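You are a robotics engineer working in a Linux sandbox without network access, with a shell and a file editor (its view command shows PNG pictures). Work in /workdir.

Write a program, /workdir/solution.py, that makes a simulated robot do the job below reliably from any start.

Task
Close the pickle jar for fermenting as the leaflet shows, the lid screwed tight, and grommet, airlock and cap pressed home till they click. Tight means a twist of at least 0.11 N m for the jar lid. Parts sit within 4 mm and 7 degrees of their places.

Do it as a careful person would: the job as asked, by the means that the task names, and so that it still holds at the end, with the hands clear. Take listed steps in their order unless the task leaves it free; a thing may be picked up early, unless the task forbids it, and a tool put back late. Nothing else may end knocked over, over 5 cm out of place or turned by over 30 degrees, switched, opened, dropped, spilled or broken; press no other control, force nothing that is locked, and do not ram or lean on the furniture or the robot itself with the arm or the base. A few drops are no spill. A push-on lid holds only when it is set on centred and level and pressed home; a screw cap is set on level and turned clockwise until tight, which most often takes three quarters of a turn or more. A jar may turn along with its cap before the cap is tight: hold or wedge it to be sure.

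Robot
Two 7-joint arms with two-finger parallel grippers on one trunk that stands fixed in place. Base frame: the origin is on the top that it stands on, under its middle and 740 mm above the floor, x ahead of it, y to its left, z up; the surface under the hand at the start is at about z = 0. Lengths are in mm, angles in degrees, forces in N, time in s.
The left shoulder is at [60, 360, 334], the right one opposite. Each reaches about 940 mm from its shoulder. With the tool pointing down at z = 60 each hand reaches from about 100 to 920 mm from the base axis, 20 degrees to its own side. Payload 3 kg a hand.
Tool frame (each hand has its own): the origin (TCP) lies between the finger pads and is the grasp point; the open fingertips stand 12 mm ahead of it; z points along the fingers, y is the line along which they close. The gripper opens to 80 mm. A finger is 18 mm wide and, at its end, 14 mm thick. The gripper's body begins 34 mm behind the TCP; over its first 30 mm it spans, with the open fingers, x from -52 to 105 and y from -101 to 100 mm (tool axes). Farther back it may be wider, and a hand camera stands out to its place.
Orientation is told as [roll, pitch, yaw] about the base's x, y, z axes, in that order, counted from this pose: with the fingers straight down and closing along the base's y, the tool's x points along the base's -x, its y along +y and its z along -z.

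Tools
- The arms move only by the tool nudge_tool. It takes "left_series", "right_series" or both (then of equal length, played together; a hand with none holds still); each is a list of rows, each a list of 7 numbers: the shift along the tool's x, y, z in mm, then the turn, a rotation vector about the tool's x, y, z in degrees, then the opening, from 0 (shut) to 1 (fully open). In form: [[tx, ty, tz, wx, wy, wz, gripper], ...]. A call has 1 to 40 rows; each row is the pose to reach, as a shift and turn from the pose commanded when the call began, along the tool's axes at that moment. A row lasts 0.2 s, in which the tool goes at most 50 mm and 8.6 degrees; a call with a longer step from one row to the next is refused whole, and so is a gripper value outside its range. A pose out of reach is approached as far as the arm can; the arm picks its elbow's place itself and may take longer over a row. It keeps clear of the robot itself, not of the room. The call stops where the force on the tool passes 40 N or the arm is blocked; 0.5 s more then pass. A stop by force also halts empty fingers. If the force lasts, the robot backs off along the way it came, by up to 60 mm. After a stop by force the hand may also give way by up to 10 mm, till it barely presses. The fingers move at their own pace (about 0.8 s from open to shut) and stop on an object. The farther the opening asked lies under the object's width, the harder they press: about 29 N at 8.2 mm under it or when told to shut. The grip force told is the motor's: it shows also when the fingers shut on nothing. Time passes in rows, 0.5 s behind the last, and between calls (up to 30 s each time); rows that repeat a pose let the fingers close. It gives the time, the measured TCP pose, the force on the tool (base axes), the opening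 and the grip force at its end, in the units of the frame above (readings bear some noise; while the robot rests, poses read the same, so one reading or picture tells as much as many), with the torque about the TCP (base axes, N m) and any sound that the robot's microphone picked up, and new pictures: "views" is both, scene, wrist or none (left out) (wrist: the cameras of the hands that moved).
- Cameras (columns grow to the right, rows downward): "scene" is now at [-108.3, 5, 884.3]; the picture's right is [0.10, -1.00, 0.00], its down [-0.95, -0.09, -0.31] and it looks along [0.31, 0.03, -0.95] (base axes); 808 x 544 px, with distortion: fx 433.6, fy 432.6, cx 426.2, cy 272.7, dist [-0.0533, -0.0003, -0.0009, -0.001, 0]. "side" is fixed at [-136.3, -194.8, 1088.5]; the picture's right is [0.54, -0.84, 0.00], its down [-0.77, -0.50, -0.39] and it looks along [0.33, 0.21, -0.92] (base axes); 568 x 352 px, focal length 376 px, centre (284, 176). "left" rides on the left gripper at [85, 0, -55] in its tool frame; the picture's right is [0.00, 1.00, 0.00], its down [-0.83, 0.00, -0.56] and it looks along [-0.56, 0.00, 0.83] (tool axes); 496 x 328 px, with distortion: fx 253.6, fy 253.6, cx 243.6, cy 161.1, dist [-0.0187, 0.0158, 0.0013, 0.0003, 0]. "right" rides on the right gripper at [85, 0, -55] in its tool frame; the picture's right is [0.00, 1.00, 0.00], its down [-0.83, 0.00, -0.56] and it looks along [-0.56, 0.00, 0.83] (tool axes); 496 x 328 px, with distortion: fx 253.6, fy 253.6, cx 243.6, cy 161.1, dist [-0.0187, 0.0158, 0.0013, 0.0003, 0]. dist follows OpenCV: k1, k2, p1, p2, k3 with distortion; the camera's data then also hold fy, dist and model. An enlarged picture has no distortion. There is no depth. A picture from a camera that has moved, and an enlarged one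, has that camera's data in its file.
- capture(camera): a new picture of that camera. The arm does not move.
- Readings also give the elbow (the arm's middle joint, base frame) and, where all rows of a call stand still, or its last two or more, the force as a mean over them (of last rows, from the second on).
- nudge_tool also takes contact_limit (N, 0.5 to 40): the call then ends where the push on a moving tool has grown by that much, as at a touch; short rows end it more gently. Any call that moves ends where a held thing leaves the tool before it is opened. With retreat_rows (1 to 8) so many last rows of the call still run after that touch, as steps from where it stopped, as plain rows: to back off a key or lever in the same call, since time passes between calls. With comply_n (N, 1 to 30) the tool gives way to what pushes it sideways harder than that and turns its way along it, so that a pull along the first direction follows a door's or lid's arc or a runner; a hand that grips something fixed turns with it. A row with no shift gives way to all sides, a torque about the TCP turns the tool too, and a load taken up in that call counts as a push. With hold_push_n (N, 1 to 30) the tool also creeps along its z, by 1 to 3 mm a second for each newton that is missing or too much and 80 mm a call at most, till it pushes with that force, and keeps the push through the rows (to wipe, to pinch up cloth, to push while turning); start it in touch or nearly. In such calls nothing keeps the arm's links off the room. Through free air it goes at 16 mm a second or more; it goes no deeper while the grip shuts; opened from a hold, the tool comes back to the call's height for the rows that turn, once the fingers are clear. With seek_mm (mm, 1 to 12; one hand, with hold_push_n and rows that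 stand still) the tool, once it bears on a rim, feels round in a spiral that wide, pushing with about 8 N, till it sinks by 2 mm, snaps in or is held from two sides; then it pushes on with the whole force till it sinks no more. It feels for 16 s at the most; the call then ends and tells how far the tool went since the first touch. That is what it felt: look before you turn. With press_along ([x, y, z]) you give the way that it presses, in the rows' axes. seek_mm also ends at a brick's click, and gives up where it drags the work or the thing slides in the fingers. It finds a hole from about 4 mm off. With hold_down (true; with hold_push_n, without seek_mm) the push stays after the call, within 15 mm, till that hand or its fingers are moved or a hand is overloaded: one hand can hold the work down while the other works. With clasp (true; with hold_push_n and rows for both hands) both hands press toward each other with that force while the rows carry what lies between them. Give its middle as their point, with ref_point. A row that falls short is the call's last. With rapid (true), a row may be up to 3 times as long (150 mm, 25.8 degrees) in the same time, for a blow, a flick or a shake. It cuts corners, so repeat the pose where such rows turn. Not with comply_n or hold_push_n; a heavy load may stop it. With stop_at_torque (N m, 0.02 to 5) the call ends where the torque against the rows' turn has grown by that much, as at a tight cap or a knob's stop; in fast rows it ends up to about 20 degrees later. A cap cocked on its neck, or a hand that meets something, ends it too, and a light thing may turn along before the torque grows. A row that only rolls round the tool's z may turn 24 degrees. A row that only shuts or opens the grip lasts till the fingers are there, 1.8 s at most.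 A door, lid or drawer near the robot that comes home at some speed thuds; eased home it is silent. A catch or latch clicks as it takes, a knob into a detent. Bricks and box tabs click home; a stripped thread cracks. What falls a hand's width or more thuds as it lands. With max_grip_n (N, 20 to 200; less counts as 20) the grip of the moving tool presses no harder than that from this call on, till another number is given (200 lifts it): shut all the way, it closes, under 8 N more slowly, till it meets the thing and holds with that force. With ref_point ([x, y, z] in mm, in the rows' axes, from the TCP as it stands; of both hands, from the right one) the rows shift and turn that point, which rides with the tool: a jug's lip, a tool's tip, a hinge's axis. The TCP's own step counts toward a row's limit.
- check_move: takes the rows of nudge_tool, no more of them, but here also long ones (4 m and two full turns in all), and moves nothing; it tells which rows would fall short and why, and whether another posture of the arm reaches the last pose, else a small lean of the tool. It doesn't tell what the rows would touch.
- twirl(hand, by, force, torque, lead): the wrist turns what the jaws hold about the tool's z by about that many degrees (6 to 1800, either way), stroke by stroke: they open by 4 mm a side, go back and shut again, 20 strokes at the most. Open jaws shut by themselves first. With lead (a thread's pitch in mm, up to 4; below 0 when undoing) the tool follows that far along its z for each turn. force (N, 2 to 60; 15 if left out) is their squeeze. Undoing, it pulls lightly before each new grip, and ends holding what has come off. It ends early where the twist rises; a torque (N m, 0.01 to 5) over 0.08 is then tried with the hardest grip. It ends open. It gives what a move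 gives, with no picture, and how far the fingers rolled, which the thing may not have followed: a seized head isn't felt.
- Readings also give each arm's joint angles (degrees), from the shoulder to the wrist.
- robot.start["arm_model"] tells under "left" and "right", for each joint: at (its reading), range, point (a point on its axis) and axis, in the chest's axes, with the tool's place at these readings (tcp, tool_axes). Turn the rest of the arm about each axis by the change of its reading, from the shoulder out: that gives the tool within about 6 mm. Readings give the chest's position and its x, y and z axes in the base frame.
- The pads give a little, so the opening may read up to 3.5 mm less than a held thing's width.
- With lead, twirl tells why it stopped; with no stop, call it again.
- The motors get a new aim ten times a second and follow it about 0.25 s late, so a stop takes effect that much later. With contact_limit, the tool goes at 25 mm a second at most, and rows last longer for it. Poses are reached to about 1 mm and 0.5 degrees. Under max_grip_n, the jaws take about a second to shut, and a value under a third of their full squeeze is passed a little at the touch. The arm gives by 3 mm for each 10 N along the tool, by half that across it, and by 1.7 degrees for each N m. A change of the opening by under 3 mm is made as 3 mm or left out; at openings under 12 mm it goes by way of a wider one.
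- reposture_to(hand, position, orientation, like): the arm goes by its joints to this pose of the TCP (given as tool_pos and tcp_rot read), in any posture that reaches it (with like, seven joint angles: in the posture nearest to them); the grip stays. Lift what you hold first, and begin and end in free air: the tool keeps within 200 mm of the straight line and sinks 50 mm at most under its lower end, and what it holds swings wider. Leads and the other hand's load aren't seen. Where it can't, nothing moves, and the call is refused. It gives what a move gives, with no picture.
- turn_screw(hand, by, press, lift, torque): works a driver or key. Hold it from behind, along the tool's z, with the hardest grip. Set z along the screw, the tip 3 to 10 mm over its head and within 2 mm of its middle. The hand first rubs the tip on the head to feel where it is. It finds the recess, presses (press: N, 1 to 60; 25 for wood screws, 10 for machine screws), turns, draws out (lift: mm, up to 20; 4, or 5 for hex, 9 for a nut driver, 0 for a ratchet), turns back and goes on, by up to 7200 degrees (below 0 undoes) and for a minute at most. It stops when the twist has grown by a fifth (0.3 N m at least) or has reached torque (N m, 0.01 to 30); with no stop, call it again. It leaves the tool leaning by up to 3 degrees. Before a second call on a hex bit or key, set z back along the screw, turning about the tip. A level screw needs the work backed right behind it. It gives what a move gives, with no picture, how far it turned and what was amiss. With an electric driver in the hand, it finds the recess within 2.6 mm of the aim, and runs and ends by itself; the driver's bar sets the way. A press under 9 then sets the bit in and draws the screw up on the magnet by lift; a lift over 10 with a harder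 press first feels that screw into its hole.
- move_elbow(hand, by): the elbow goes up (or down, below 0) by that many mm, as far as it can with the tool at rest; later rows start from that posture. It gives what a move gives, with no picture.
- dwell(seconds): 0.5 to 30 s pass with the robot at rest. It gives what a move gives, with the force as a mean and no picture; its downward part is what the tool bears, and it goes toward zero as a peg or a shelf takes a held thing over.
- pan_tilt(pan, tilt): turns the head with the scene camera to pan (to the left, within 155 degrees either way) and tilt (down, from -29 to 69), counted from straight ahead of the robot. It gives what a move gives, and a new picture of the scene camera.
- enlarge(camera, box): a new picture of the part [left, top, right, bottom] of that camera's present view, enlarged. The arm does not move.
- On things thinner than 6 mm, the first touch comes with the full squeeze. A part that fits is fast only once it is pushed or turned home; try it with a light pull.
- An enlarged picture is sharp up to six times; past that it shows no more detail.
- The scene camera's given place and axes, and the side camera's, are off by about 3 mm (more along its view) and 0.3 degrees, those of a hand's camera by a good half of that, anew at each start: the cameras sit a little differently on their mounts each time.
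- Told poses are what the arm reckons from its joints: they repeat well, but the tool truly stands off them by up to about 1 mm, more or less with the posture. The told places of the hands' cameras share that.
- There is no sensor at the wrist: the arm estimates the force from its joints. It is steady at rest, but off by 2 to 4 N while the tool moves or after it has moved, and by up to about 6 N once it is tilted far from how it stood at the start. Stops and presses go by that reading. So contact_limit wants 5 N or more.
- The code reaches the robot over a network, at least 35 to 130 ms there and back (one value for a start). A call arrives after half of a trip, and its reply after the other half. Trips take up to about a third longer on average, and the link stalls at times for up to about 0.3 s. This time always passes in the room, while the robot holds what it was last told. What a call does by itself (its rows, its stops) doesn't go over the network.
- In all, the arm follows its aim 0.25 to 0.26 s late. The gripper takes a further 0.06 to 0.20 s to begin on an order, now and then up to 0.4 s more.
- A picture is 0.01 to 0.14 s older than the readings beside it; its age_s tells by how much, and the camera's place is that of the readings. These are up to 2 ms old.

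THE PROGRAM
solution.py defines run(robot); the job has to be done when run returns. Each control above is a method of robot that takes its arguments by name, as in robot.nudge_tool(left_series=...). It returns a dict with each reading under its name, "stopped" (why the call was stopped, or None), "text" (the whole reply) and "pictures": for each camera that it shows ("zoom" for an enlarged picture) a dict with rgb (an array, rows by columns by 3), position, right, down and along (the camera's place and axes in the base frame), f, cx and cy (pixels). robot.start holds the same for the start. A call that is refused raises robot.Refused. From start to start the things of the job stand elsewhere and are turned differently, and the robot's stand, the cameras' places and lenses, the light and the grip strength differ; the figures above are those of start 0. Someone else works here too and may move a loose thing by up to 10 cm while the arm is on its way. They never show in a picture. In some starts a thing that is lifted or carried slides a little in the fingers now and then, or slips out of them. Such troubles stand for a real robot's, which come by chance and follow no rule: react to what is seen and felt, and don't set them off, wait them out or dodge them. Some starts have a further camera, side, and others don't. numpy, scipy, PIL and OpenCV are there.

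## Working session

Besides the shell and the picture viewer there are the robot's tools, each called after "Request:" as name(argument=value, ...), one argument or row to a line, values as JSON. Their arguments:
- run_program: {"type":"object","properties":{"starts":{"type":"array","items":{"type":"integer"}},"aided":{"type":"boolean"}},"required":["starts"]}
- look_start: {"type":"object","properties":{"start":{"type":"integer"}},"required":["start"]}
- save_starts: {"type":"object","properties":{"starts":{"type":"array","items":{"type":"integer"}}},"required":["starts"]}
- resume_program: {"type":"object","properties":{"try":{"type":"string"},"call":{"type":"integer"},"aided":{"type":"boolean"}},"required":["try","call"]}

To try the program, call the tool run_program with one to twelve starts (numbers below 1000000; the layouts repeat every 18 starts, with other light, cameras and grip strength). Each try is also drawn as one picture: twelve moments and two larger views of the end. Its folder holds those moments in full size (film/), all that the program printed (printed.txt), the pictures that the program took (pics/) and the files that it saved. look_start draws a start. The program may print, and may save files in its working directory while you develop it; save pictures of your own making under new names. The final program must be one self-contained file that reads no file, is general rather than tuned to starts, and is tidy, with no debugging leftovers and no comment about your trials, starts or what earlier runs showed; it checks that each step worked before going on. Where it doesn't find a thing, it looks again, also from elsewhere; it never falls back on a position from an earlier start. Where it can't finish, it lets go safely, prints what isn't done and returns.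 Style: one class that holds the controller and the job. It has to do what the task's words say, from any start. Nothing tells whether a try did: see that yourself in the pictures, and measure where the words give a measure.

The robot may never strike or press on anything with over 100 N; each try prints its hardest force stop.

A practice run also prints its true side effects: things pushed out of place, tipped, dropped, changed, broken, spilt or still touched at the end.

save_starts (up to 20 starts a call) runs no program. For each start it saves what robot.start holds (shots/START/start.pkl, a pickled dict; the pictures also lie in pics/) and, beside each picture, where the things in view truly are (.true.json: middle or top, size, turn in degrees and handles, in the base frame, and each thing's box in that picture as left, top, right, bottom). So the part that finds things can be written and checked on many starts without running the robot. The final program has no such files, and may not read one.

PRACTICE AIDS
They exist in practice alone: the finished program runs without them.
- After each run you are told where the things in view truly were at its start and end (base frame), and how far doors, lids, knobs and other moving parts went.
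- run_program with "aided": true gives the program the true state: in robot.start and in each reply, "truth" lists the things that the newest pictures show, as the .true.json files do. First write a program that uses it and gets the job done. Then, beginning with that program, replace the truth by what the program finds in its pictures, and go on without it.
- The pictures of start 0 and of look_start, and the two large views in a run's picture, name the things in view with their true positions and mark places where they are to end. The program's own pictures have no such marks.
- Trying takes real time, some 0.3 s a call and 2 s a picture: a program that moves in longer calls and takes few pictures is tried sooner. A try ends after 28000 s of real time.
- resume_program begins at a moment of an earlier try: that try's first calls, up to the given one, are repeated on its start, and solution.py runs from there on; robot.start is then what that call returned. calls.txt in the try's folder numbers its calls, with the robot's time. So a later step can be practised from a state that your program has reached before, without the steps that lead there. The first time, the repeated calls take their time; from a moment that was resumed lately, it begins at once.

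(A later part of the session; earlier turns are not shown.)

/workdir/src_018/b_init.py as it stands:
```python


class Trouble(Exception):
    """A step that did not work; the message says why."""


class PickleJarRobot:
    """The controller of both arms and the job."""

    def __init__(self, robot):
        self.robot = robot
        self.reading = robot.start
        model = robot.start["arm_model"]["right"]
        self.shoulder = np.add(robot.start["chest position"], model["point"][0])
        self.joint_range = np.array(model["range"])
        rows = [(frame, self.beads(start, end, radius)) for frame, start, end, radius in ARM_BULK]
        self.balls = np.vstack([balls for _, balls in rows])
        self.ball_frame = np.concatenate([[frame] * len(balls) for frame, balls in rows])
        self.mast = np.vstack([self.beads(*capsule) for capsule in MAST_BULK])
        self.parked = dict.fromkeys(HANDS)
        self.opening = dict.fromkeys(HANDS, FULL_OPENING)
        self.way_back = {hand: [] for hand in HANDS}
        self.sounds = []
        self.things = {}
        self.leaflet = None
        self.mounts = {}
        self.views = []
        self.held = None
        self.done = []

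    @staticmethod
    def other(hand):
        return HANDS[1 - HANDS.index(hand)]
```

```bash
cd /workdir && ls && wc -l src/*.py && cat src/a_head.py src/b_init.py
```

```text
base.py
bound.pkl
devlog.py
e.py
e2.py
e3.py
e4.py
e_physics.py
ed.py
kin.py
lib.py
log.txt
mk.sh
p1.py
p2.py
p3.py
p4.py
pics
runs
sheet.py
shots
solution.py
src
src_018
src_020
src_021
src_023
start0
t.py
t2.py
t3.py
t4.py
t5.py
t_bell.py
t_cal.py
t_chain.py
t_col.py
t_dbg.py
t_drop.py
t_drop2.py
t_drop3.py
t_find.py
t_fit.py
t_free.py
t_free2.py
t_leaf.py
t_leaf2.py
t_leaf3.py
t_leaf4.py
t_loc.py
t_plan.py
t_pred.py
t_press.py
t_pv.py
t_r2.py
t_r3.py
t_r4.py
t_reach.py
t_rec.py
t_shape.py
t_show.py
t_slant.py
t_stats.py
t_table.py
t_view.py
v
x.py
x1.py
xb.py
  131 src/a_head.py
   34 src/b_init.py
  199 src/c_kin.py
  131 src/d_move.py
   86 src/e_vision.py
  103 src/f_shapes.py
  121 src/g2_fallen.py
  274 src/g_survey.py
  469 src/h_job.py
 1548 total
"""Closes a pickle jar for fermenting: press, weight, lid, grommet, airlock, bell and cap."""
from collections import namedtuple
from contextlib import suppress
from itertools import product

import cv2
import numpy as np
from scipy.ndimage import gaussian_filter
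from scipy.optimize import minimize
from scipy.spatial.transform import Rotation

HANDS = ("left", "right")
UP = np.array([0.0, 0.0, 1.0])
TOOL_DOWN = np.diag([-1.0, 1.0, -1.0])
MIRROR = {"right": np.array([1.0, 1.0, 1.0]), "left": np.array([1.0, -1.0, 1.0])}

# The right arm's links (offset, length, twist); the left arm is its mirror image.
LINKS = [(0, 0, 0), (0, 0, -90), (0, 316, 90), (82.5, 0, 90), (-82.5, 384, -90), (0, 0, 90), (88, 0, 90)]
JOINT_SIGN = np.array([1, 1, 1, -1, 1, -1, 1])
JOINT_ZERO = np.array([0, 0, 0, 0, 0, 180, 0])
WRIST_TO_TCP = 207.0

# The arm's bulk as capsules: frame (0 base, 1 to 7 links, 8 tool), two ends, radius.
ARM_BULK = [
    (0, (0, 0, -303), (0, 0, -223), 72), (0, (-85, 0, -278), (0, 0, -263), 65),
    (0, (-120, -60, -323), (20, -40, -323), 35), (0, (-120, 60, -323), (20, 40, -323), 35),
    (1, (0, 0, -190), (0, 0, -130), 58), (1, (0, 0, -130), (0, -65, -10), 56), (1, (0, -75, 0), (0, 0, 0), 58),
    (2, (0, 0, 0), (0, 0, 75), 58), (2, (0, -10, 65), (0, -130, 0), 56), (2, (0, -130, 0), (0, -190, 0), 57),
    (3, (0, 0, -120), (0, 0, -70), 57), (3, (0, 0, -70), (82, 55, 0), 54), (3, (82, 0, 0), (82, 60, 0), 54),
    (4, (0, 0, 0), (0, 0, 60), 54), (4, (0, 0, 55), (-82, 70, 0), 54), (4, (-82, 70, 0), (-82, 120, 0), 57),
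    (5, (0, 0, -260), (0, 0, -215), 57), (5, (0, 20, -210), (0, 75, -140), 38),
    (5, (0, 75, -140), (0, 95, -30), 34), (5, (0, 20, 0), (0, 82, 0), 50),
    (6, (0, 0, -10), (0, 0, 15), 48), (6, (0, 0, 10), (88, 0, 0), 46), (6, (88, 40, 0), (88, -25, 0), 47),
    (7, (0, 0, 55), (0, 0, 85), 45),
    (8, (0, -75, -85), (0, 75, -85), 30), (8, (0, -80, -58), (0, 80, -58), 24),
    (8, (30, 0, -100), (90, 0, -68), 13), (8, (102, -8, -68), (102, 8, -68), 7), (8, (95, -8, -55), (95, 8, -55), 7),
    (8, (82, -8, -63), (82, 8, -63), 7), (8, (-45, -9, -49), (-45, 9, -49), 7), (8, (-31, -7, -45), (-31, 7, -45), 10),
    (8, (-33, -4, -63), (-33, 4, -63), 13),
]
FOOT_KEEP_OUT = (105.0, 190.0)
KEEP_OUT = (10, 14, 22, 20, 20, 20, 20, 20, 20)
MAST_BULK = [((0, 0, 0), (0, 0, 40), 48), ((30, 0, 95), (-90, 0, 95), 30), ((0, 0, 100), (-160, 0, 880), 22),
             ((-160, 0, 890), (-115, 0, 890), 70)]
PARKED = (-12.0, 0.0, 62.0, 0.0, 130.0, 0.0)
PARK_HEADINGS = (20.0, 50.0, 80.0, 110.0)
FULL_OPENING = 80.0
AMPLE = 25.0
LIFT = 26.0
TRAVEL_HEIGHT = 400.0
REAR_LIMIT, RAILINGS, RAILING_HEIGHT = -190.0, (-160.0, 655.0), 260.0
LEAST_BEND = 35.0
POSTURE_DOUBT = 12.0

# Edges of a finger's pad in the tool's frame, y counted from the pad's face.
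FINGER_EDGES = [((10.2, 8.5, -6), (10.2, 8.5, 8)), ((9.5, 7.2, -6.9), (-6.5, 7.2, -6.9))]
PIXEL_MIDDLE = 0.5
UNCOVERED = 1e4
FAINT_EDGE = 0.12
TRUST = 0.08

FINGER_BOXES = [((-10, -1, -8), (11, 15, 11)), ((-11, 6, -40), (12, 45, -8))]
# Each thing as a stack of cylinders (radius, from, to) and the further circles (radius, height) that show on it.
SHAPES = {
    "jar": ([(49, 0, 12), (46.8, 12, 136), (40.75, 150, 170)],
            [(37.25, 170), (42, 163.5), (42.2, 160.5), (43.25, 121), (8.9, 121)]),
    "press": ([(34.9, 0.8, 3.3), (6.3, 3.3, 39.4)], []),
    "weight": ([(32.6, 1.3, 13.6), (13, 13.6, 28.4)], [(7.3, 29.1)]),
    "lid": ([(45.1, 1.6, 16.3), (20.8, 16.3, 34.3)], [(7.3, 34.8)]),
    "grommet": ([(6.6, 0.4, 9), (11.4, 9, 18.4)], [(5.5, 18)]),
    "airlock": ([(3.7, 1.5, 19), (6.7, 19, 25), (16, 32.4, 82)], [(14, 81.8)]),
    "bell": ([(10.8, 2, 41.5)], [(9, 43)]),
    "cap": ([(18.7, 0, 13)], []),
    "block": ([(60, 0, 28)], []),
}
LEAFLET = (420.0, 193.0, 265.0)
WOOD, WOOD_SPREAD = (0.24, -0.42), (0.2, 0.28)
# Colours relative to the wood (log red/green, log blue/green, log green) and how widely they vary.
COLOURS = {
    "wood": ((0, 0, 0), (0.06, 0.09, 0.45)),
    "leaflet": ((-0.19, 0.3, 0.2), (0.08, 0.1, 0.35)),
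    "jar": ((-0.31, -0.1, -0.21), (0.12, 0.18, 0.35)),
    "lid": ((-0.18, 0.29, 0.46), (0.07, 0.1, 0.25)),
    "weight": ((-0.34, 0.47, -0.05), (0.09, 0.11, 0.3)),
    "press": ((-0.39, -0.35, -0.07), (0.13, 0.2, 0.4)),
    "cap": ((0.77, 0.25, -0.68), (0.28, 0.22, 0.4)),
    "bell": ((0.01, -0.72, 0.12), (0.11, 0.28, 0.45)),
    "grommet": ((-0.14, 0.31, -1.3), (0.16, 0.2, 0.4)),
    "airlock": ((-0.19, 0.32, 0.3), (0.08, 0.1, 0.3)),
}
# The radius of each thing where it lies ready, and heights above the table at which it is that wide.
SLICES = {"jar": (44, (100, 135)), "lid": (45, (14,)), "weight": (33, (12,)), "press": (35, (3,)),
          "cap": (19, (9,)), "bell": (11, (10, 36)), "grommet": (11, (34,)), "airlock": (16, (48, 84))}
FOOT_HEIGHTS = {"grommet": 19.0, "airlock": 8.0}
BLOCK_HEIGHT = 28.0
# The light parts, which may fall any way up: how far from the foot their bulk lies, and where they are then gripped.
TUMBLERS = {"grommet": (11.5, 13.7), "airlock": (54.0, 64.0), "bell": (22.0, 35.0), "cap": (6.5, 6.5)}
HOLLOW, MOUTH_SHADE = ("bell", "cap"), -0.1
TABLE_MIDDLE, TABLE_SPANS = (240.0, 0.0), (400.0, 680.0)
LOOKOUTS = [(230, -230, 560), (230, 230, 560), (450, 260, 560), (450, -260, 560), (330, 0, 560), (300, 480, 560)]
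CAMERA_PITCH = 34.0
SIGHTED, JAR_SIGHTED, FITS, GLASS_FITS, OVERLAPS = 0.4, 0.24, 0.27, 0.18, 0.65
LEAFLET_RANGE = 560.0
SLIDE, RAISE = np.eye(6)[:2], np.eye(6)[2:3]

# The parts in the leaflet's order: what each goes onto, the height of its foot once it is home, how far above that
# it may stop when lowered lightly, how high above its foot it is gripped, its width there, how far the fingers
# open for it, how hard they may squeeze it and how far the tool may slant when it puts the part on.
Part = namedtuple("Part", "base seat leeway grasp width opening squeeze slant")
PARTS = {
    "press": Part("jar", 125.0, 5.0, 33.0, 12.5, 36.0, 200, 8),
    "weight": Part("press", 128.0, 5.0, 28.0, 25.6, 46.0, 200, 8),
    "lid": Part("jar", 157.0, 3.5, 31.0, 41.1, 64.0, 200, 8),
    "grommet": Part("lid", 182.0, 12.0, 24.0, 17.5, 42.0, 20, 52),
    "airlock": Part("grommet", 181.5, 12.0, 68.0, 31.0, 52.0, 200, 60),
    "bell": Part("airlock", 217.5, 8.0, 43.0, 21.4, 42.0, 20, 8),
    "cap": Part("airlock", 253.0, 5.0, 14.0, 36.9, 58.0, 20, 52),
}
PUSH_FITS = ("grommet", "airlock", "cap")
# The heights at which the mounted cap, and the airlock below it, are gripped for a light pull.
TUG_HEIGHTS = {"airlock": 243.0, "cap": 267.5}
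# Tilts of the tool, offsets from a part's axis and steps of yaw, from the plainest to those for the tightest corners.
GRASP_TIERS = [((0,), (0,), 10), ((-15, 15), (0,), 10), ((-24, -32, 30, 45), (0, 4), 10),
               ((-32, -35, -38, -41, -45, 55, 62), (4, 7), 5)]
FALLEN_TIERS = [(range(-55, 56, 5), (0,), 10)]
STANDING_LEANS, LYING_LEANS = (0, 6, 12), (90, 95, 100, 105, 110, 75, 60)
ATTEMPTS = 5
ARM_GIVE = 0.3
FULL_PUSH = 36.0
LID_THREAD = 6.0
FEELING = np.array([(0, 0), (1.8, 0), (-1.8, 0), (0, 1.5), (0, -1.5)])
STROKE, STROKE_PUSH, TIGHT_TORQUE = 150.0, 18.0, 0.3


class PickleJarRobot:
    """The controller of both arms and the job."""

    def __init__(self, robot):
        self.robot = robot
        self.reading = robot.start
        model = robot.start["arm_model"]["right"]
        self.shoulder = np.add(robot.start["chest position"], model["point"][0])
        self.joint_range = np.array(model["range"])
        rows = [(frame, self.beads(start, end, radius)) for frame, start, end, radius in ARM_BULK]
        self.balls = np.vstack([balls for _, balls in rows])
        self.ball_frame = np.concatenate([[frame] * len(balls) for frame, balls in rows])
        self.mast = np.vstack([self.beads(*capsule) for capsule in MAST_BULK])
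        self.parked = dict.fromkeys(HANDS)
        self.opening = dict.fromkeys(HANDS, FULL_OPENING)
        self.way_back = {hand: [] for hand in HANDS}
        self.dead_ends = {hand: [] for hand in HANDS}
        self.attempt = 0
        self.clicked = False
        self.doubts = 0
        self.things = {}
        self.leaflet = None
        self.mounts = {}
        self.views = []
        self.held = None
        self.stray = None
        self.stack = []
        self.done = []

    @staticmethod
    def other(hand):
        return HANDS[1 - HANDS.index(hand)]
```

```bash
cd /workdir && cat src/h_job.py
```

```text
    # ------------------------------------------------------------------ taking and setting down

    def jar_hands(self, name):
        """The hands that can put this part on the jar from straight above."""
        part = PARTS[name]
        place, way_out = self.seat(name) + part.grasp * UP, (self.stack_top() + 55 - part.seat) * UP
        options = [(place, self.rotation(0, 0, yaw), 0, way_out) for yaw in range(-180, 180, 15)]
        return [hand for hand in HANDS if self.plan([hand], options, part.opening, ["jar"] + self.stack)]

    @staticmethod
    def angle(one, another):
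        return np.degrees(np.arccos(np.clip(one @ another, -1, 1)))

    def grasps(self, name, place, axis, tilts, offsets, step):
        """Poses of the tool from which a part can be gripped; those that point at its top cost least."""
        standing, options = self.angle(axis, UP) < 1, []
        for tilt in tilts:
            overhang = 12 * np.cos(np.radians(tilt)) + 9 * np.sin(np.radians(abs(tilt)))
            point = place + (PARTS[name].grasp - 12 + overhang) * UP
            if not standing:
                bulk, point = place + np.outer(TUMBLERS[name], axis)
                point[2] = max(point[2], self.floor(bulk) + 2 + overhang)
            for yaw in np.degrees(np.arctan2(axis[1], axis[0])) + np.arange(-180, 180, step):
                axes = self.rotation(0, tilt, yaw)
                ahead, cost = self.unit(axes[:, 2] * [1, 1, 0]), self.angle(-axes[:, 2], axis) * (0.1 if standing else 3)
                if abs(axes[:, 1] @ axis) < 0.02:
                    options += [(point - offset * ahead, axes, cost + offset, 35 * (UP - axes[:, 2])) for offset in offsets]
        return options

    def beside(self, name):
        """The things that the hand has to come close to when it takes this part."""
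        apart = np.linalg.norm((self.things[name][0] - self.things.get("block", [np.inf])[0])[:2])
        return (name, "block") if apart < self.extent("block")[0] + self.extent(name)[0] else (name,)

    def reach_for(self, name):
        """Brings a hand above a part, as upright as there is room for, and gives its plan."""
        handy, standing = self.jar_hands(name), self.angle(self.things[name][1], UP) < 1
        choices = list(product((5, 0), GRASP_TIERS if standing else FALLEN_TIERS, (True, False)))
        if name == "airlock":
            # It cannot be stood on the table for the other hand to take.
            choices.sort(key=lambda choice: not choice[2])
        for least_room, tier, direct in choices:
            plans = self.plan([hand for hand in HANDS if (hand in handy) == direct],
                              self.grasps(name, *self.things[name], *tier), PARTS[name].opening,
                              self.beside(name), (name, *self.things[name]))
            plan = self.approach([plan for plan in plans if plan["room"] > least_room])
            if plan:
                return plan
        raise RuntimeError(f"no hand can reach the {name}")

    def hover_over(self, name):
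        """Brings the open fingers just above a part that two looks show at rest; gives the hand and where to grip."""
        for _ in range(5):
            plan, expected = self.reach_for(name), self.things[name][0]
            hand, axes = plan["hand"], plan["axes"]
            self.grip(hand, PARTS[name].opening)
            if self.glance(hand):
                continue
            self.descend(hand, plan["hover"], axes)
            if self.glance(hand):
                continue
            found, quality = self.pinpoint(hand, name, 20)
            place = plan["place"] + found - expected
            if quality > FITS:
                self.note(name, found)
                if (self.hand_gap(place[None], axes[None], PARTS[name].opening, self.beside(name))[0] <= 0
                        or not self.reachable(hand, [place + LIFT * UP, place], axes)):
                    continue
                self.descend(hand, place + LIFT * UP, axes, within=0.8)
                again, quality = self.pinpoint(hand, name, 5)
                if quality > FITS and np.linalg.norm(again - found) < 4:
                    return hand, place + (again - found) / 2, axes
                self.move(hand, plan["hover"], axes)
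            if not self.glance(hand) and quality <= FITS:
                break
        raise RuntimeError(f"the {name} does not stand where it was seen")

    def pick_up(self, name):
        hand, place, axes = self.hover_over(name)
        stopped = self.glide(hand, place, axes, pace=5, contact_limit=8)
        if self.pose(hand)[0][2] > place[2] + 3:
            raise self.blocked(hand, stopped)
        self.stray = name if name in TUMBLERS else None
        self.grip(hand, 0, PARTS[name].squeeze)
        foot, axis = self.things.pop(name)
        tool, axes = self.pose(hand)
        self.held = (hand, name, (foot - tool) @ axes * [1, 0, 1], self.unit(axis @ axes * [1, 0, 1]))
        self.check_held()
        self.move(hand, tool + LIFT * UP, axes, pace=8)
        self.measure_held()

    def upright(self, axes, lean=0.0):
        """The tool's axes, turned as little as will set the held part upright, or leaning by so many degrees."""
        axis = axes @ self.held[3]
        goal = np.cos(np.radians(lean)) * UP + np.sin(np.radians(lean)) * self.unit((axis - 0.05 * axes[:, 0]) * [1, 1, 0])
        return Rotation.align_vectors([goal], [axis])[0].as_matrix() @ axes

    def carry_to(self, foot, lift, ignore=(), wrist_spare=0.0, lean=0.0):
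        """Carries the held part till its foot is so far above this place; tells whether it got there."""
        hand, name, offset, _ = self.held
        turns = [self.upright(self.rotation(0, 0, yaw), lean) for yaw in range(-180, 180, 15)]
        options = [(foot - axes @ offset, axes, 0, lift * UP) for axes in turns]
        request = ([hand], options, PARTS[name].opening, ignore, (name, foot, UP))
        plan = self.approach(self.plan(*request, wrist_spare) or self.plan(*request))
        if plan and not self.glance(hand):
            self.descend(hand, plan["hover"], plan["axes"])
            return True
        return False

    def bring_foot(self, foot, within, lean=0.0):
        """Sets the held part upright with its foot at this place."""
        hand, name, offset, _ = self.held
        axes = self.upright(self.pose(hand)[1], lean)
        if not self.way_clear(hand, [foot - axes @ offset], axes):
            raise RuntimeError(f"the {hand} arm has no room to set the {name} upright")
        self.move(hand, foot - axes @ offset, axes, pace=5, within=within, contact_limit=8)

    def lower(self, height, force=6.0):
        """Lowers the held part till its foot is at this height or it touches, and gives the height that it is at."""
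        hand = self.held[0]
        place, axes = self.pose(hand)
        self.glide(hand, place + (height - self.held_part()[1][2]) * UP, axes, pace=2, contact_limit=force)
        self.check_held()
        return self.held_part()[1][2]

    def push(self, hand):
        """How hard the hand presses downward."""
        return self.reading[hand + "_force"][2]

    def let_go(self, hand, clear=LIFT):
        """Takes the load off what the hand holds, opens the fingers a little and lifts them clear."""
        place, axes = self.pose(hand)
        if self.push(hand) > 7:
            self.glide(hand, place + ARM_GIVE * (self.push(hand) - 4) * UP, axes, pace=3)
        self.grip(hand, self.reading[hand + "_width"] + (16 if self.held[1] == "grommet" else 10))
        self.held = None
        self.move(hand, place + clear * UP, axes, pace=12)

    def free_spots(self, name):
        """A few roomy places on the bare table, if possible where a hand that reaches the jar could take the part."""
        ground = self.ground(TABLE_MIDDLE, TABLE_SPANS, 20)
        wood = np.max([self.layer(view, "wood", ground, 0)[..., 2] for view in self.views], axis=0)
        spots = ground[self.average(wood, np.ones((7, 7))) > 0.85]
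        room = np.minimum(self.fixed_gap(spots[:, None] + 20 * UP, np.array([90.0]), ()), RAILINGS[1] - 140 - spots[:, 0])
        far = np.linalg.norm(spots - self.things["jar"][0], axis=1) + np.abs(spots[:, 1])
        spots = spots[np.argsort(far - 4 * np.minimum(room, 80) + 1e4 * (room < -20))][:min(60, (room >= -20).sum()):4]
        handy, found = self.jar_hands(name) or HANDS, []
        for spot in spots:
            plans = len(found) < 5 and self.plan(handy, self.grasps(name, spot, UP, *GRASP_TIERS[0]), PARTS[name].opening)
            found += [spot] if plans and plans[0]["room"] > 12 else []
        return found or list(spots[:5])

    def set_down(self):
        """Puts the held part on a free spot: standing if the hand can manage that, else on its side or as it is held."""
        hand, name, _, axis = self.held
        spots, leans = self.free_spots(name), STANDING_LEANS * (name != "airlock")
        for lean in leans + (*LYING_LEANS, self.angle(axis, -UP)) * (name in TUMBLERS):
            rest = -self.surface(name, 0 * UP, Rotation.from_euler("y", lean, degrees=True).apply(UP))[:, 2].min()
            for spot in spots:
                if self.carry_to(spot + (rest + 2) * UP, 65, lean=lean):
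                    self.measure_held(strict=False)
                    self.bring_foot(spot + (rest + 9) * UP, 2, lean)
                    self.lower(rest - 1.5)
                    foot, axis = self.held_part()[1:]
                    self.things[name] = (foot * [1, 1, 0], UP) if lean in leans else (foot, axis)
                    self.let_go(hand, 45)
                    return
        raise RuntimeError(f"there is no free spot for the {name}")

    def held_squarely(self):
        """Whether the held part can go onto the jar as it is gripped."""
        hand, name, offset, axis = self.held
        centred = np.linalg.norm(np.cross(offset, axis)) < (4 if PARTS[name].slant < 10 else 12)
        return centred and self.angle(axis, -UP) < PARTS[name].slant and hand in self.jar_hands(name)

    def fetch(self, name):
        """Takes a part, and sets it down to take it anew till it can go onto the jar as it is held; gives the hand."""
        for _ in range(4):
            if not self.held:
                self.pick_up(name)
            if self.held_squarely():
                return self.held[0]
            self.set_down()
            place, axis = self.things[name]
            if name in TUMBLERS and not self.locate(name, place + TUMBLERS[name][0] * axis):
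                raise RuntimeError(f"the {name} has not stayed where it was put down")
        raise RuntimeError(f"the {name} cannot be taken the right way up")

    # ------------------------------------------------------------------ mounting

    def stack_top(self):
        return max(self.things[name][0][2] + self.extent(name)[1] for name in ["jar"] + self.stack)

    def seat(self, name):
        return np.r_[self.things[PARTS[name].base][0][:2], PARTS[name].seat]

    def sight(self, hand, name, span):
        """Measures anew where a thing of the jar's stack stands."""
        place, quality = self.pinpoint(hand, name, span)
        if quality < FITS:
            raise RuntimeError(f"the {name} does not stand where it was seen")
        self.note(name, place)

    def line_up(self):
        """Carries the held part to the jar and lines it up, by sight, just above what it goes onto."""
        hand, name = self.held[:2]
        top = self.stack_top()
        # The camera of a slanting hand sees the jar only from lower down.
        hover = top + (55 if self.angle(self.held[3], -UP) < 30 else 28)
        for _ in range(3):
            if self.carry_to(self.seat(name), hover - PARTS[name].seat, ["jar"] + self.stack, 85 * (name == "lid")):
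                break
        else:
            raise RuntimeError(f"the {name} cannot be brought to the jar")
        self.measure_held()
        self.sight(hand, self.vessel(), 30)
        # From a camera that is tilted up, the held part hides all but the lid.
        base = self.vessel() if self.pose(hand)[1][2, 0] > 0.2 else PARTS[name].base
        for height, within in ((top + 30, 2), (top + 14, 1)):
            self.bring_foot(np.r_[self.seat(name)[:2], height], within)
            self.sight(hand, base, 9 if base == "press" else 4)
        self.measure_held()

    def bear(self, hand, anchor, depth):
        """Presses so much deeper and steers the tool back over the anchor, as the arm gives sideways under load."""
        place, axes = self.pose(hand)
        self.glide(hand, np.r_[anchor[:2], place[2] - depth], axes)

    def press_home(self, hand):
        """Presses down step by step till it clicks or the full push has been held for a moment, and eases off."""
        anchor, rest = self.pose(hand)[0], self.push(hand)
        for _ in range(24):
            if self.clicked or self.push(hand) > FULL_PUSH - 2:
                break
            if self.push(hand) < rest + 4:
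                anchor = self.pose(hand)[0]
            self.bear(hand, anchor, np.clip(ARM_GIVE * (FULL_PUSH - self.push(hand)), 1, 1.8))
        if not self.clicked:
            self.call("dwell", seconds=1.0)
        for _ in range(10):
            if self.push(hand) > max(rest, 0) + 5:
                self.bear(hand, anchor, -1.8)

    def roll_range(self, hand):
        """How far the tool can roll anticlockwise and clockwise where it is."""
        place, axes = self.pose(hand)
        other = self.joints(self.other(hand))
        reach = []
        for sense in (-1, 1):
            joints, angle = self.joints(hand)[None], 0
            while angle < STROKE:
                turned = axes @ Rotation.from_euler("z", sense * (angle + 10), degrees=True).as_matrix()
                joints, reached = self.follow(hand, joints, place[None], turned[None], 3)
                if not reached[0] or self.clearance(hand, joints, other, ["jar"] + self.stack)[0] < 6:
                    break
                angle += 10
            reach.append(angle)
        return reach

    def twist(self, hand, angle, torque):
        """Turns the gripped lid clockwise while pressing on it; gives how far it turned and whether it resisted."""
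        axes = self.pose(hand)[1]
        rolls = np.r_[np.zeros(5), np.linspace(0, angle, int(np.ceil(abs(angle) / 4.3)) + 1)[1:]]
        stopped = self.play(hand, np.outer(rolls, np.eye(6)[5]), hold_push_n=STROKE_PUSH, stop_at_torque=torque)
        return Rotation.from_matrix(axes.T @ self.pose(hand)[1]).as_rotvec(degrees=True)[2], bool(stopped)

    def grip_lid(self, hand, axes):
        """Grips the lid on the jar by its boss, with the tool rolled so."""
        place = self.things["lid"][0]
        tool = np.r_[place[:2], max(place[2], PARTS["lid"].seat) + PARTS["lid"].grasp + 1.5]
        self.move(hand, tool + 12 * UP, axes, within=0.8)
        self.glide(hand, tool, axes, pace=5, contact_limit=8)
        self.grip(hand, 0)
        self.held = (hand, "lid", (place - self.pose(hand)[0]) @ axes * [0, 0, 1], -UP)
        self.check_held()

    def screw_lid(self, hand):
        """Screws the lid on stroke by stroke, pressing so that the jar stays, till it is down and resists twice."""
        home = self.pose(hand)[1]
        back, ahead = self.roll_range(hand)
        ahead = min(ahead, max(STROKE / 2, STROKE - back))
        back = min(back, STROKE - ahead)
        start = home @ Rotation.from_euler("z", -back, degrees=True).as_matrix()
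        angle, resisted, tight = ahead, False, False
        for _ in range(1 + int(1300 / max(back + ahead, 60))):
            if not self.held:
                self.move(hand, self.pose(hand)[0], home if tight else start)
                self.things["lid"] = (self.pinpoint(hand, "lid", 5, rise=4)[0], UP)
                if tight and self.things["lid"][0][2] < PARTS["lid"].seat + 2.5:
                    return
                self.grip_lid(hand, start)
                angle = back + ahead
            turned, stopped = self.twist(hand, angle, TIGHT_TORQUE * (1.3 if resisted else 1))
            tight, resisted = resisted and stopped and turned < 20, stopped
            self.things["lid"] = (np.r_[self.seat("lid")[:2], self.held_part()[1][2]], UP)
            self.let_go(hand)
        raise RuntimeError("the lid does not get tight")

    def insert(self, name):
        """Lines the held part up and lowers it into its place, feeling round if it lands on the rim."""
        hand, part = self.held[0], PARTS[name]
        self.line_up()
        self.clicked, axes = False, self.pose(hand)[1]
        lowest = part.seat + LID_THREAD * (name == "lid")
        if name == "bell":
            fingertips = self.pose(hand)[0][2] - np.abs(axes[2]) @ [11, 0, 12]
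            lowest = self.stack_top() + 4 + self.held_part()[1][2] - fingertips
        across = np.array([np.cross(axes[:, 1], UP), axes[:, 1] * [1, 1, 0]])
        for shift in FEELING:
            self.bring_foot(np.r_[self.seat(name)[:2], self.stack_top() + 3] + shift @ across, 0.5)
            short = self.lower(lowest - 2) - lowest
            if short < part.leeway:
                return
            self.bring_foot(self.held_part()[1] + 5 * UP, 2)
        raise RuntimeError(f"the {name} stops {short:.0f} mm above its place")

    def over_stack(self, name):
        """Brings a free hand straight above a part on the jar and gives that hand."""
        top = self.stack_top()
        place = np.r_[self.seat(name)[:2], min(top, TUG_HEIGHTS["airlock"])]
        options = [(place, self.rotation(0, 0, yaw), 0, (top + 55 - place[2]) * UP) for yaw in range(-180, 180, 30)]
        plan = self.approach(self.plan(HANDS, options, ignore=["jar"] + self.stack, wrist_spare=85 * (name == "lid")))
        if not plan:
            raise RuntimeError(f"no hand can reach the {name} on the jar")
        self.grip(plan["hand"], PARTS[name].opening)
        self.descend(plan["hand"], plan["hover"], plan["axes"])
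        self.sight(plan["hand"], self.vessel(), 20)
        return plan["hand"]

    def tamp(self, name):
        """Presses a push fit home from above with the fingertips; gives the hand."""
        hand, leeway = self.over_stack(name), PARTS[name].leeway
        hover, axes = self.pose(hand)
        self.inspect(hand, name, leeway + 2)
        place = self.seat(name) + (self.extent(name)[1] + 12) * UP
        self.grip(hand, 14 * (name == "airlock"))
        self.move(hand, place + (leeway + 5) * UP, axes, pace=8, within=0.8, contact_limit=8)
        self.clicked = False
        self.glide(hand, place - 4 * UP, axes, pace=2, contact_limit=6)
        self.press_home(hand)
        self.move(hand, hover, axes, pace=12)
        self.grip(hand, PARTS[name].opening)
        return hand

    def tug(self, name):
        """Tells whether a part holds under a light pull; a loose airlock is pressed home again in the same grip."""
        hand, doubts = self.over_stack(name), self.doubts
        hover, axes = self.pose(hand)
        self.move(hand, np.r_[self.seat(name)[:2], self.stack_top() + 22], axes, within=0.8)
        self.sight(hand, self.stack[-1], 4)
        self.move(hand, np.r_[self.seat(name)[:2], TUG_HEIGHTS[name]], axes, pace=5, within=0.6, contact_limit=8)
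        self.grip(hand, 0, PARTS[name].squeeze)
        place = self.pose(hand)[0]
        self.bear(hand, place, -1)
        stays = self.pose(hand)[0][2] < place[2] + 0.5 and self.doubts == doubts
        self.bear(hand, place, 1)
        if name == "airlock" and not stays:
            self.clicked = False
            self.press_home(hand)
        self.grip(hand, PARTS["cap"].opening)
        self.move(hand, hover, axes, pace=12)
        return stays and self.doubts == doubts

    def secure(self, name):
        """Presses home whatever has come loose, till this part holds and with it all the push fits below it."""
        for _ in range(4):
            if self.tug(name):
                self.clicked, self.doubts = True, 0
                return
            if name == "cap" and self.tug("airlock"):
                self.tamp(name)
        raise RuntimeError(f"the {name} does not hold")

    def inspect(self, hand, name, within=6.0):
        """Makes sure, in a close-up, that a part sits in its place."""
        self.things[name] = (self.seat(name), UP)
        place, quality = self.pinpoint(hand, name, 5, rise=within + 1, trust=TRUST)
        if quality < FITS or abs(place[2] - PARTS[name].seat) > within:
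            raise RuntimeError(f"the {name} does not sit in its place")

    def put_on(self, name):
        """Takes a part and puts it in its place on the jar; of the lid it keeps hold. Gives the hand."""
        hand = self.fetch(name)
        self.insert(name)
        # The cap is pressed only once it is let go: in the grip it would lever the grommet out.
        if name in ("grommet", "airlock"):
            self.press_home(hand)
        self.things[name] = (self.seat(name), UP)
        self.stack.append(name)
        if name != "lid":
            self.let_go(hand, 50)
        return hand

    def mount(self, name):
        """Puts a part on the jar unless it is there already, makes it fast and checks that."""
        hand = self.over_stack(name) if name in self.stack else self.put_on(name)
        if name == "lid":
            self.screw_lid(hand)
        if name in PUSH_FITS and not self.clicked:
            hand = self.tamp(name)
        self.inspect(hand, name)
        if name in PUSH_FITS and not self.clicked:
            if name == "grommet" and self.attempt < 2:
                raise RuntimeError("the grommet has not clicked home")
            self.doubts += 1
        if name in TUG_HEIGHTS and self.doubts:
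            self.secure(name)

    def back_away(self):
        """Takes both hands up to travel height, with a held part unless it is on the jar."""
        if self.held:
            with suppress(RuntimeError):
                self.check_held()
        if self.held and self.held[1] in self.stack:
            self.let_go(self.held[0])
        for hand in HANDS:
            if not (self.held and self.held[0] == hand) and self.opening[hand] == 0:
                self.grip(hand, self.reading[hand + "_width"] + 20)
            self.rise(hand)

    def recover(self, name):
        """Backs away after a mishap and looks where things are now."""
        self.back_away()
        if self.held and self.attempt > 2:
            self.set_down()
        if name in TUMBLERS and self.attempt > 1:
            self.stray = name
        self.survey([self.vessel()] + [name] * (name in self.loose()))
        if name == self.stray and not self.held:
            if self.find_stray(name):
                self.stack = self.done.copy()
            elif name not in self.stack:
                raise RuntimeError(f"the {name} was not found again")

    def persevere(self, name):
        """Mounts a part, in several attempts if need be."""
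        for attempt in range(ATTEMPTS):
            self.attempt = attempt
            try:
                if attempt:
                    self.recover(name)
                return self.mount(name)
            except (RuntimeError, self.robot.Refused):
                if attempt == ATTEMPTS - 1:
                    raise

    def retire(self):
        """Sets down what is still held and takes the hands clear."""
        for _ in range(3):
            with suppress(RuntimeError, self.robot.Refused):
                self.back_away()
                if not self.held:
                    return
                self.set_down()

    def run(self):
        """Does the job, or as much of it as it can, and tells what is left."""
        try:
            for hand in HANDS:
                self.calibrate(hand, self.robot.start["pictures"][hand])
            self.survey(SLICES)
            for name in PARTS:
                self.persevere(name)
                self.done.append(name)
            print("The jar is closed: " + ", ".join(self.done) + " are in their places.")
        except (RuntimeError, self.robot.Refused) as trouble:
            print(f"Stopped, because {trouble}. Not done: " + ", ".join(name for name in PARTS if name not in self.done))
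        self.retire()
```

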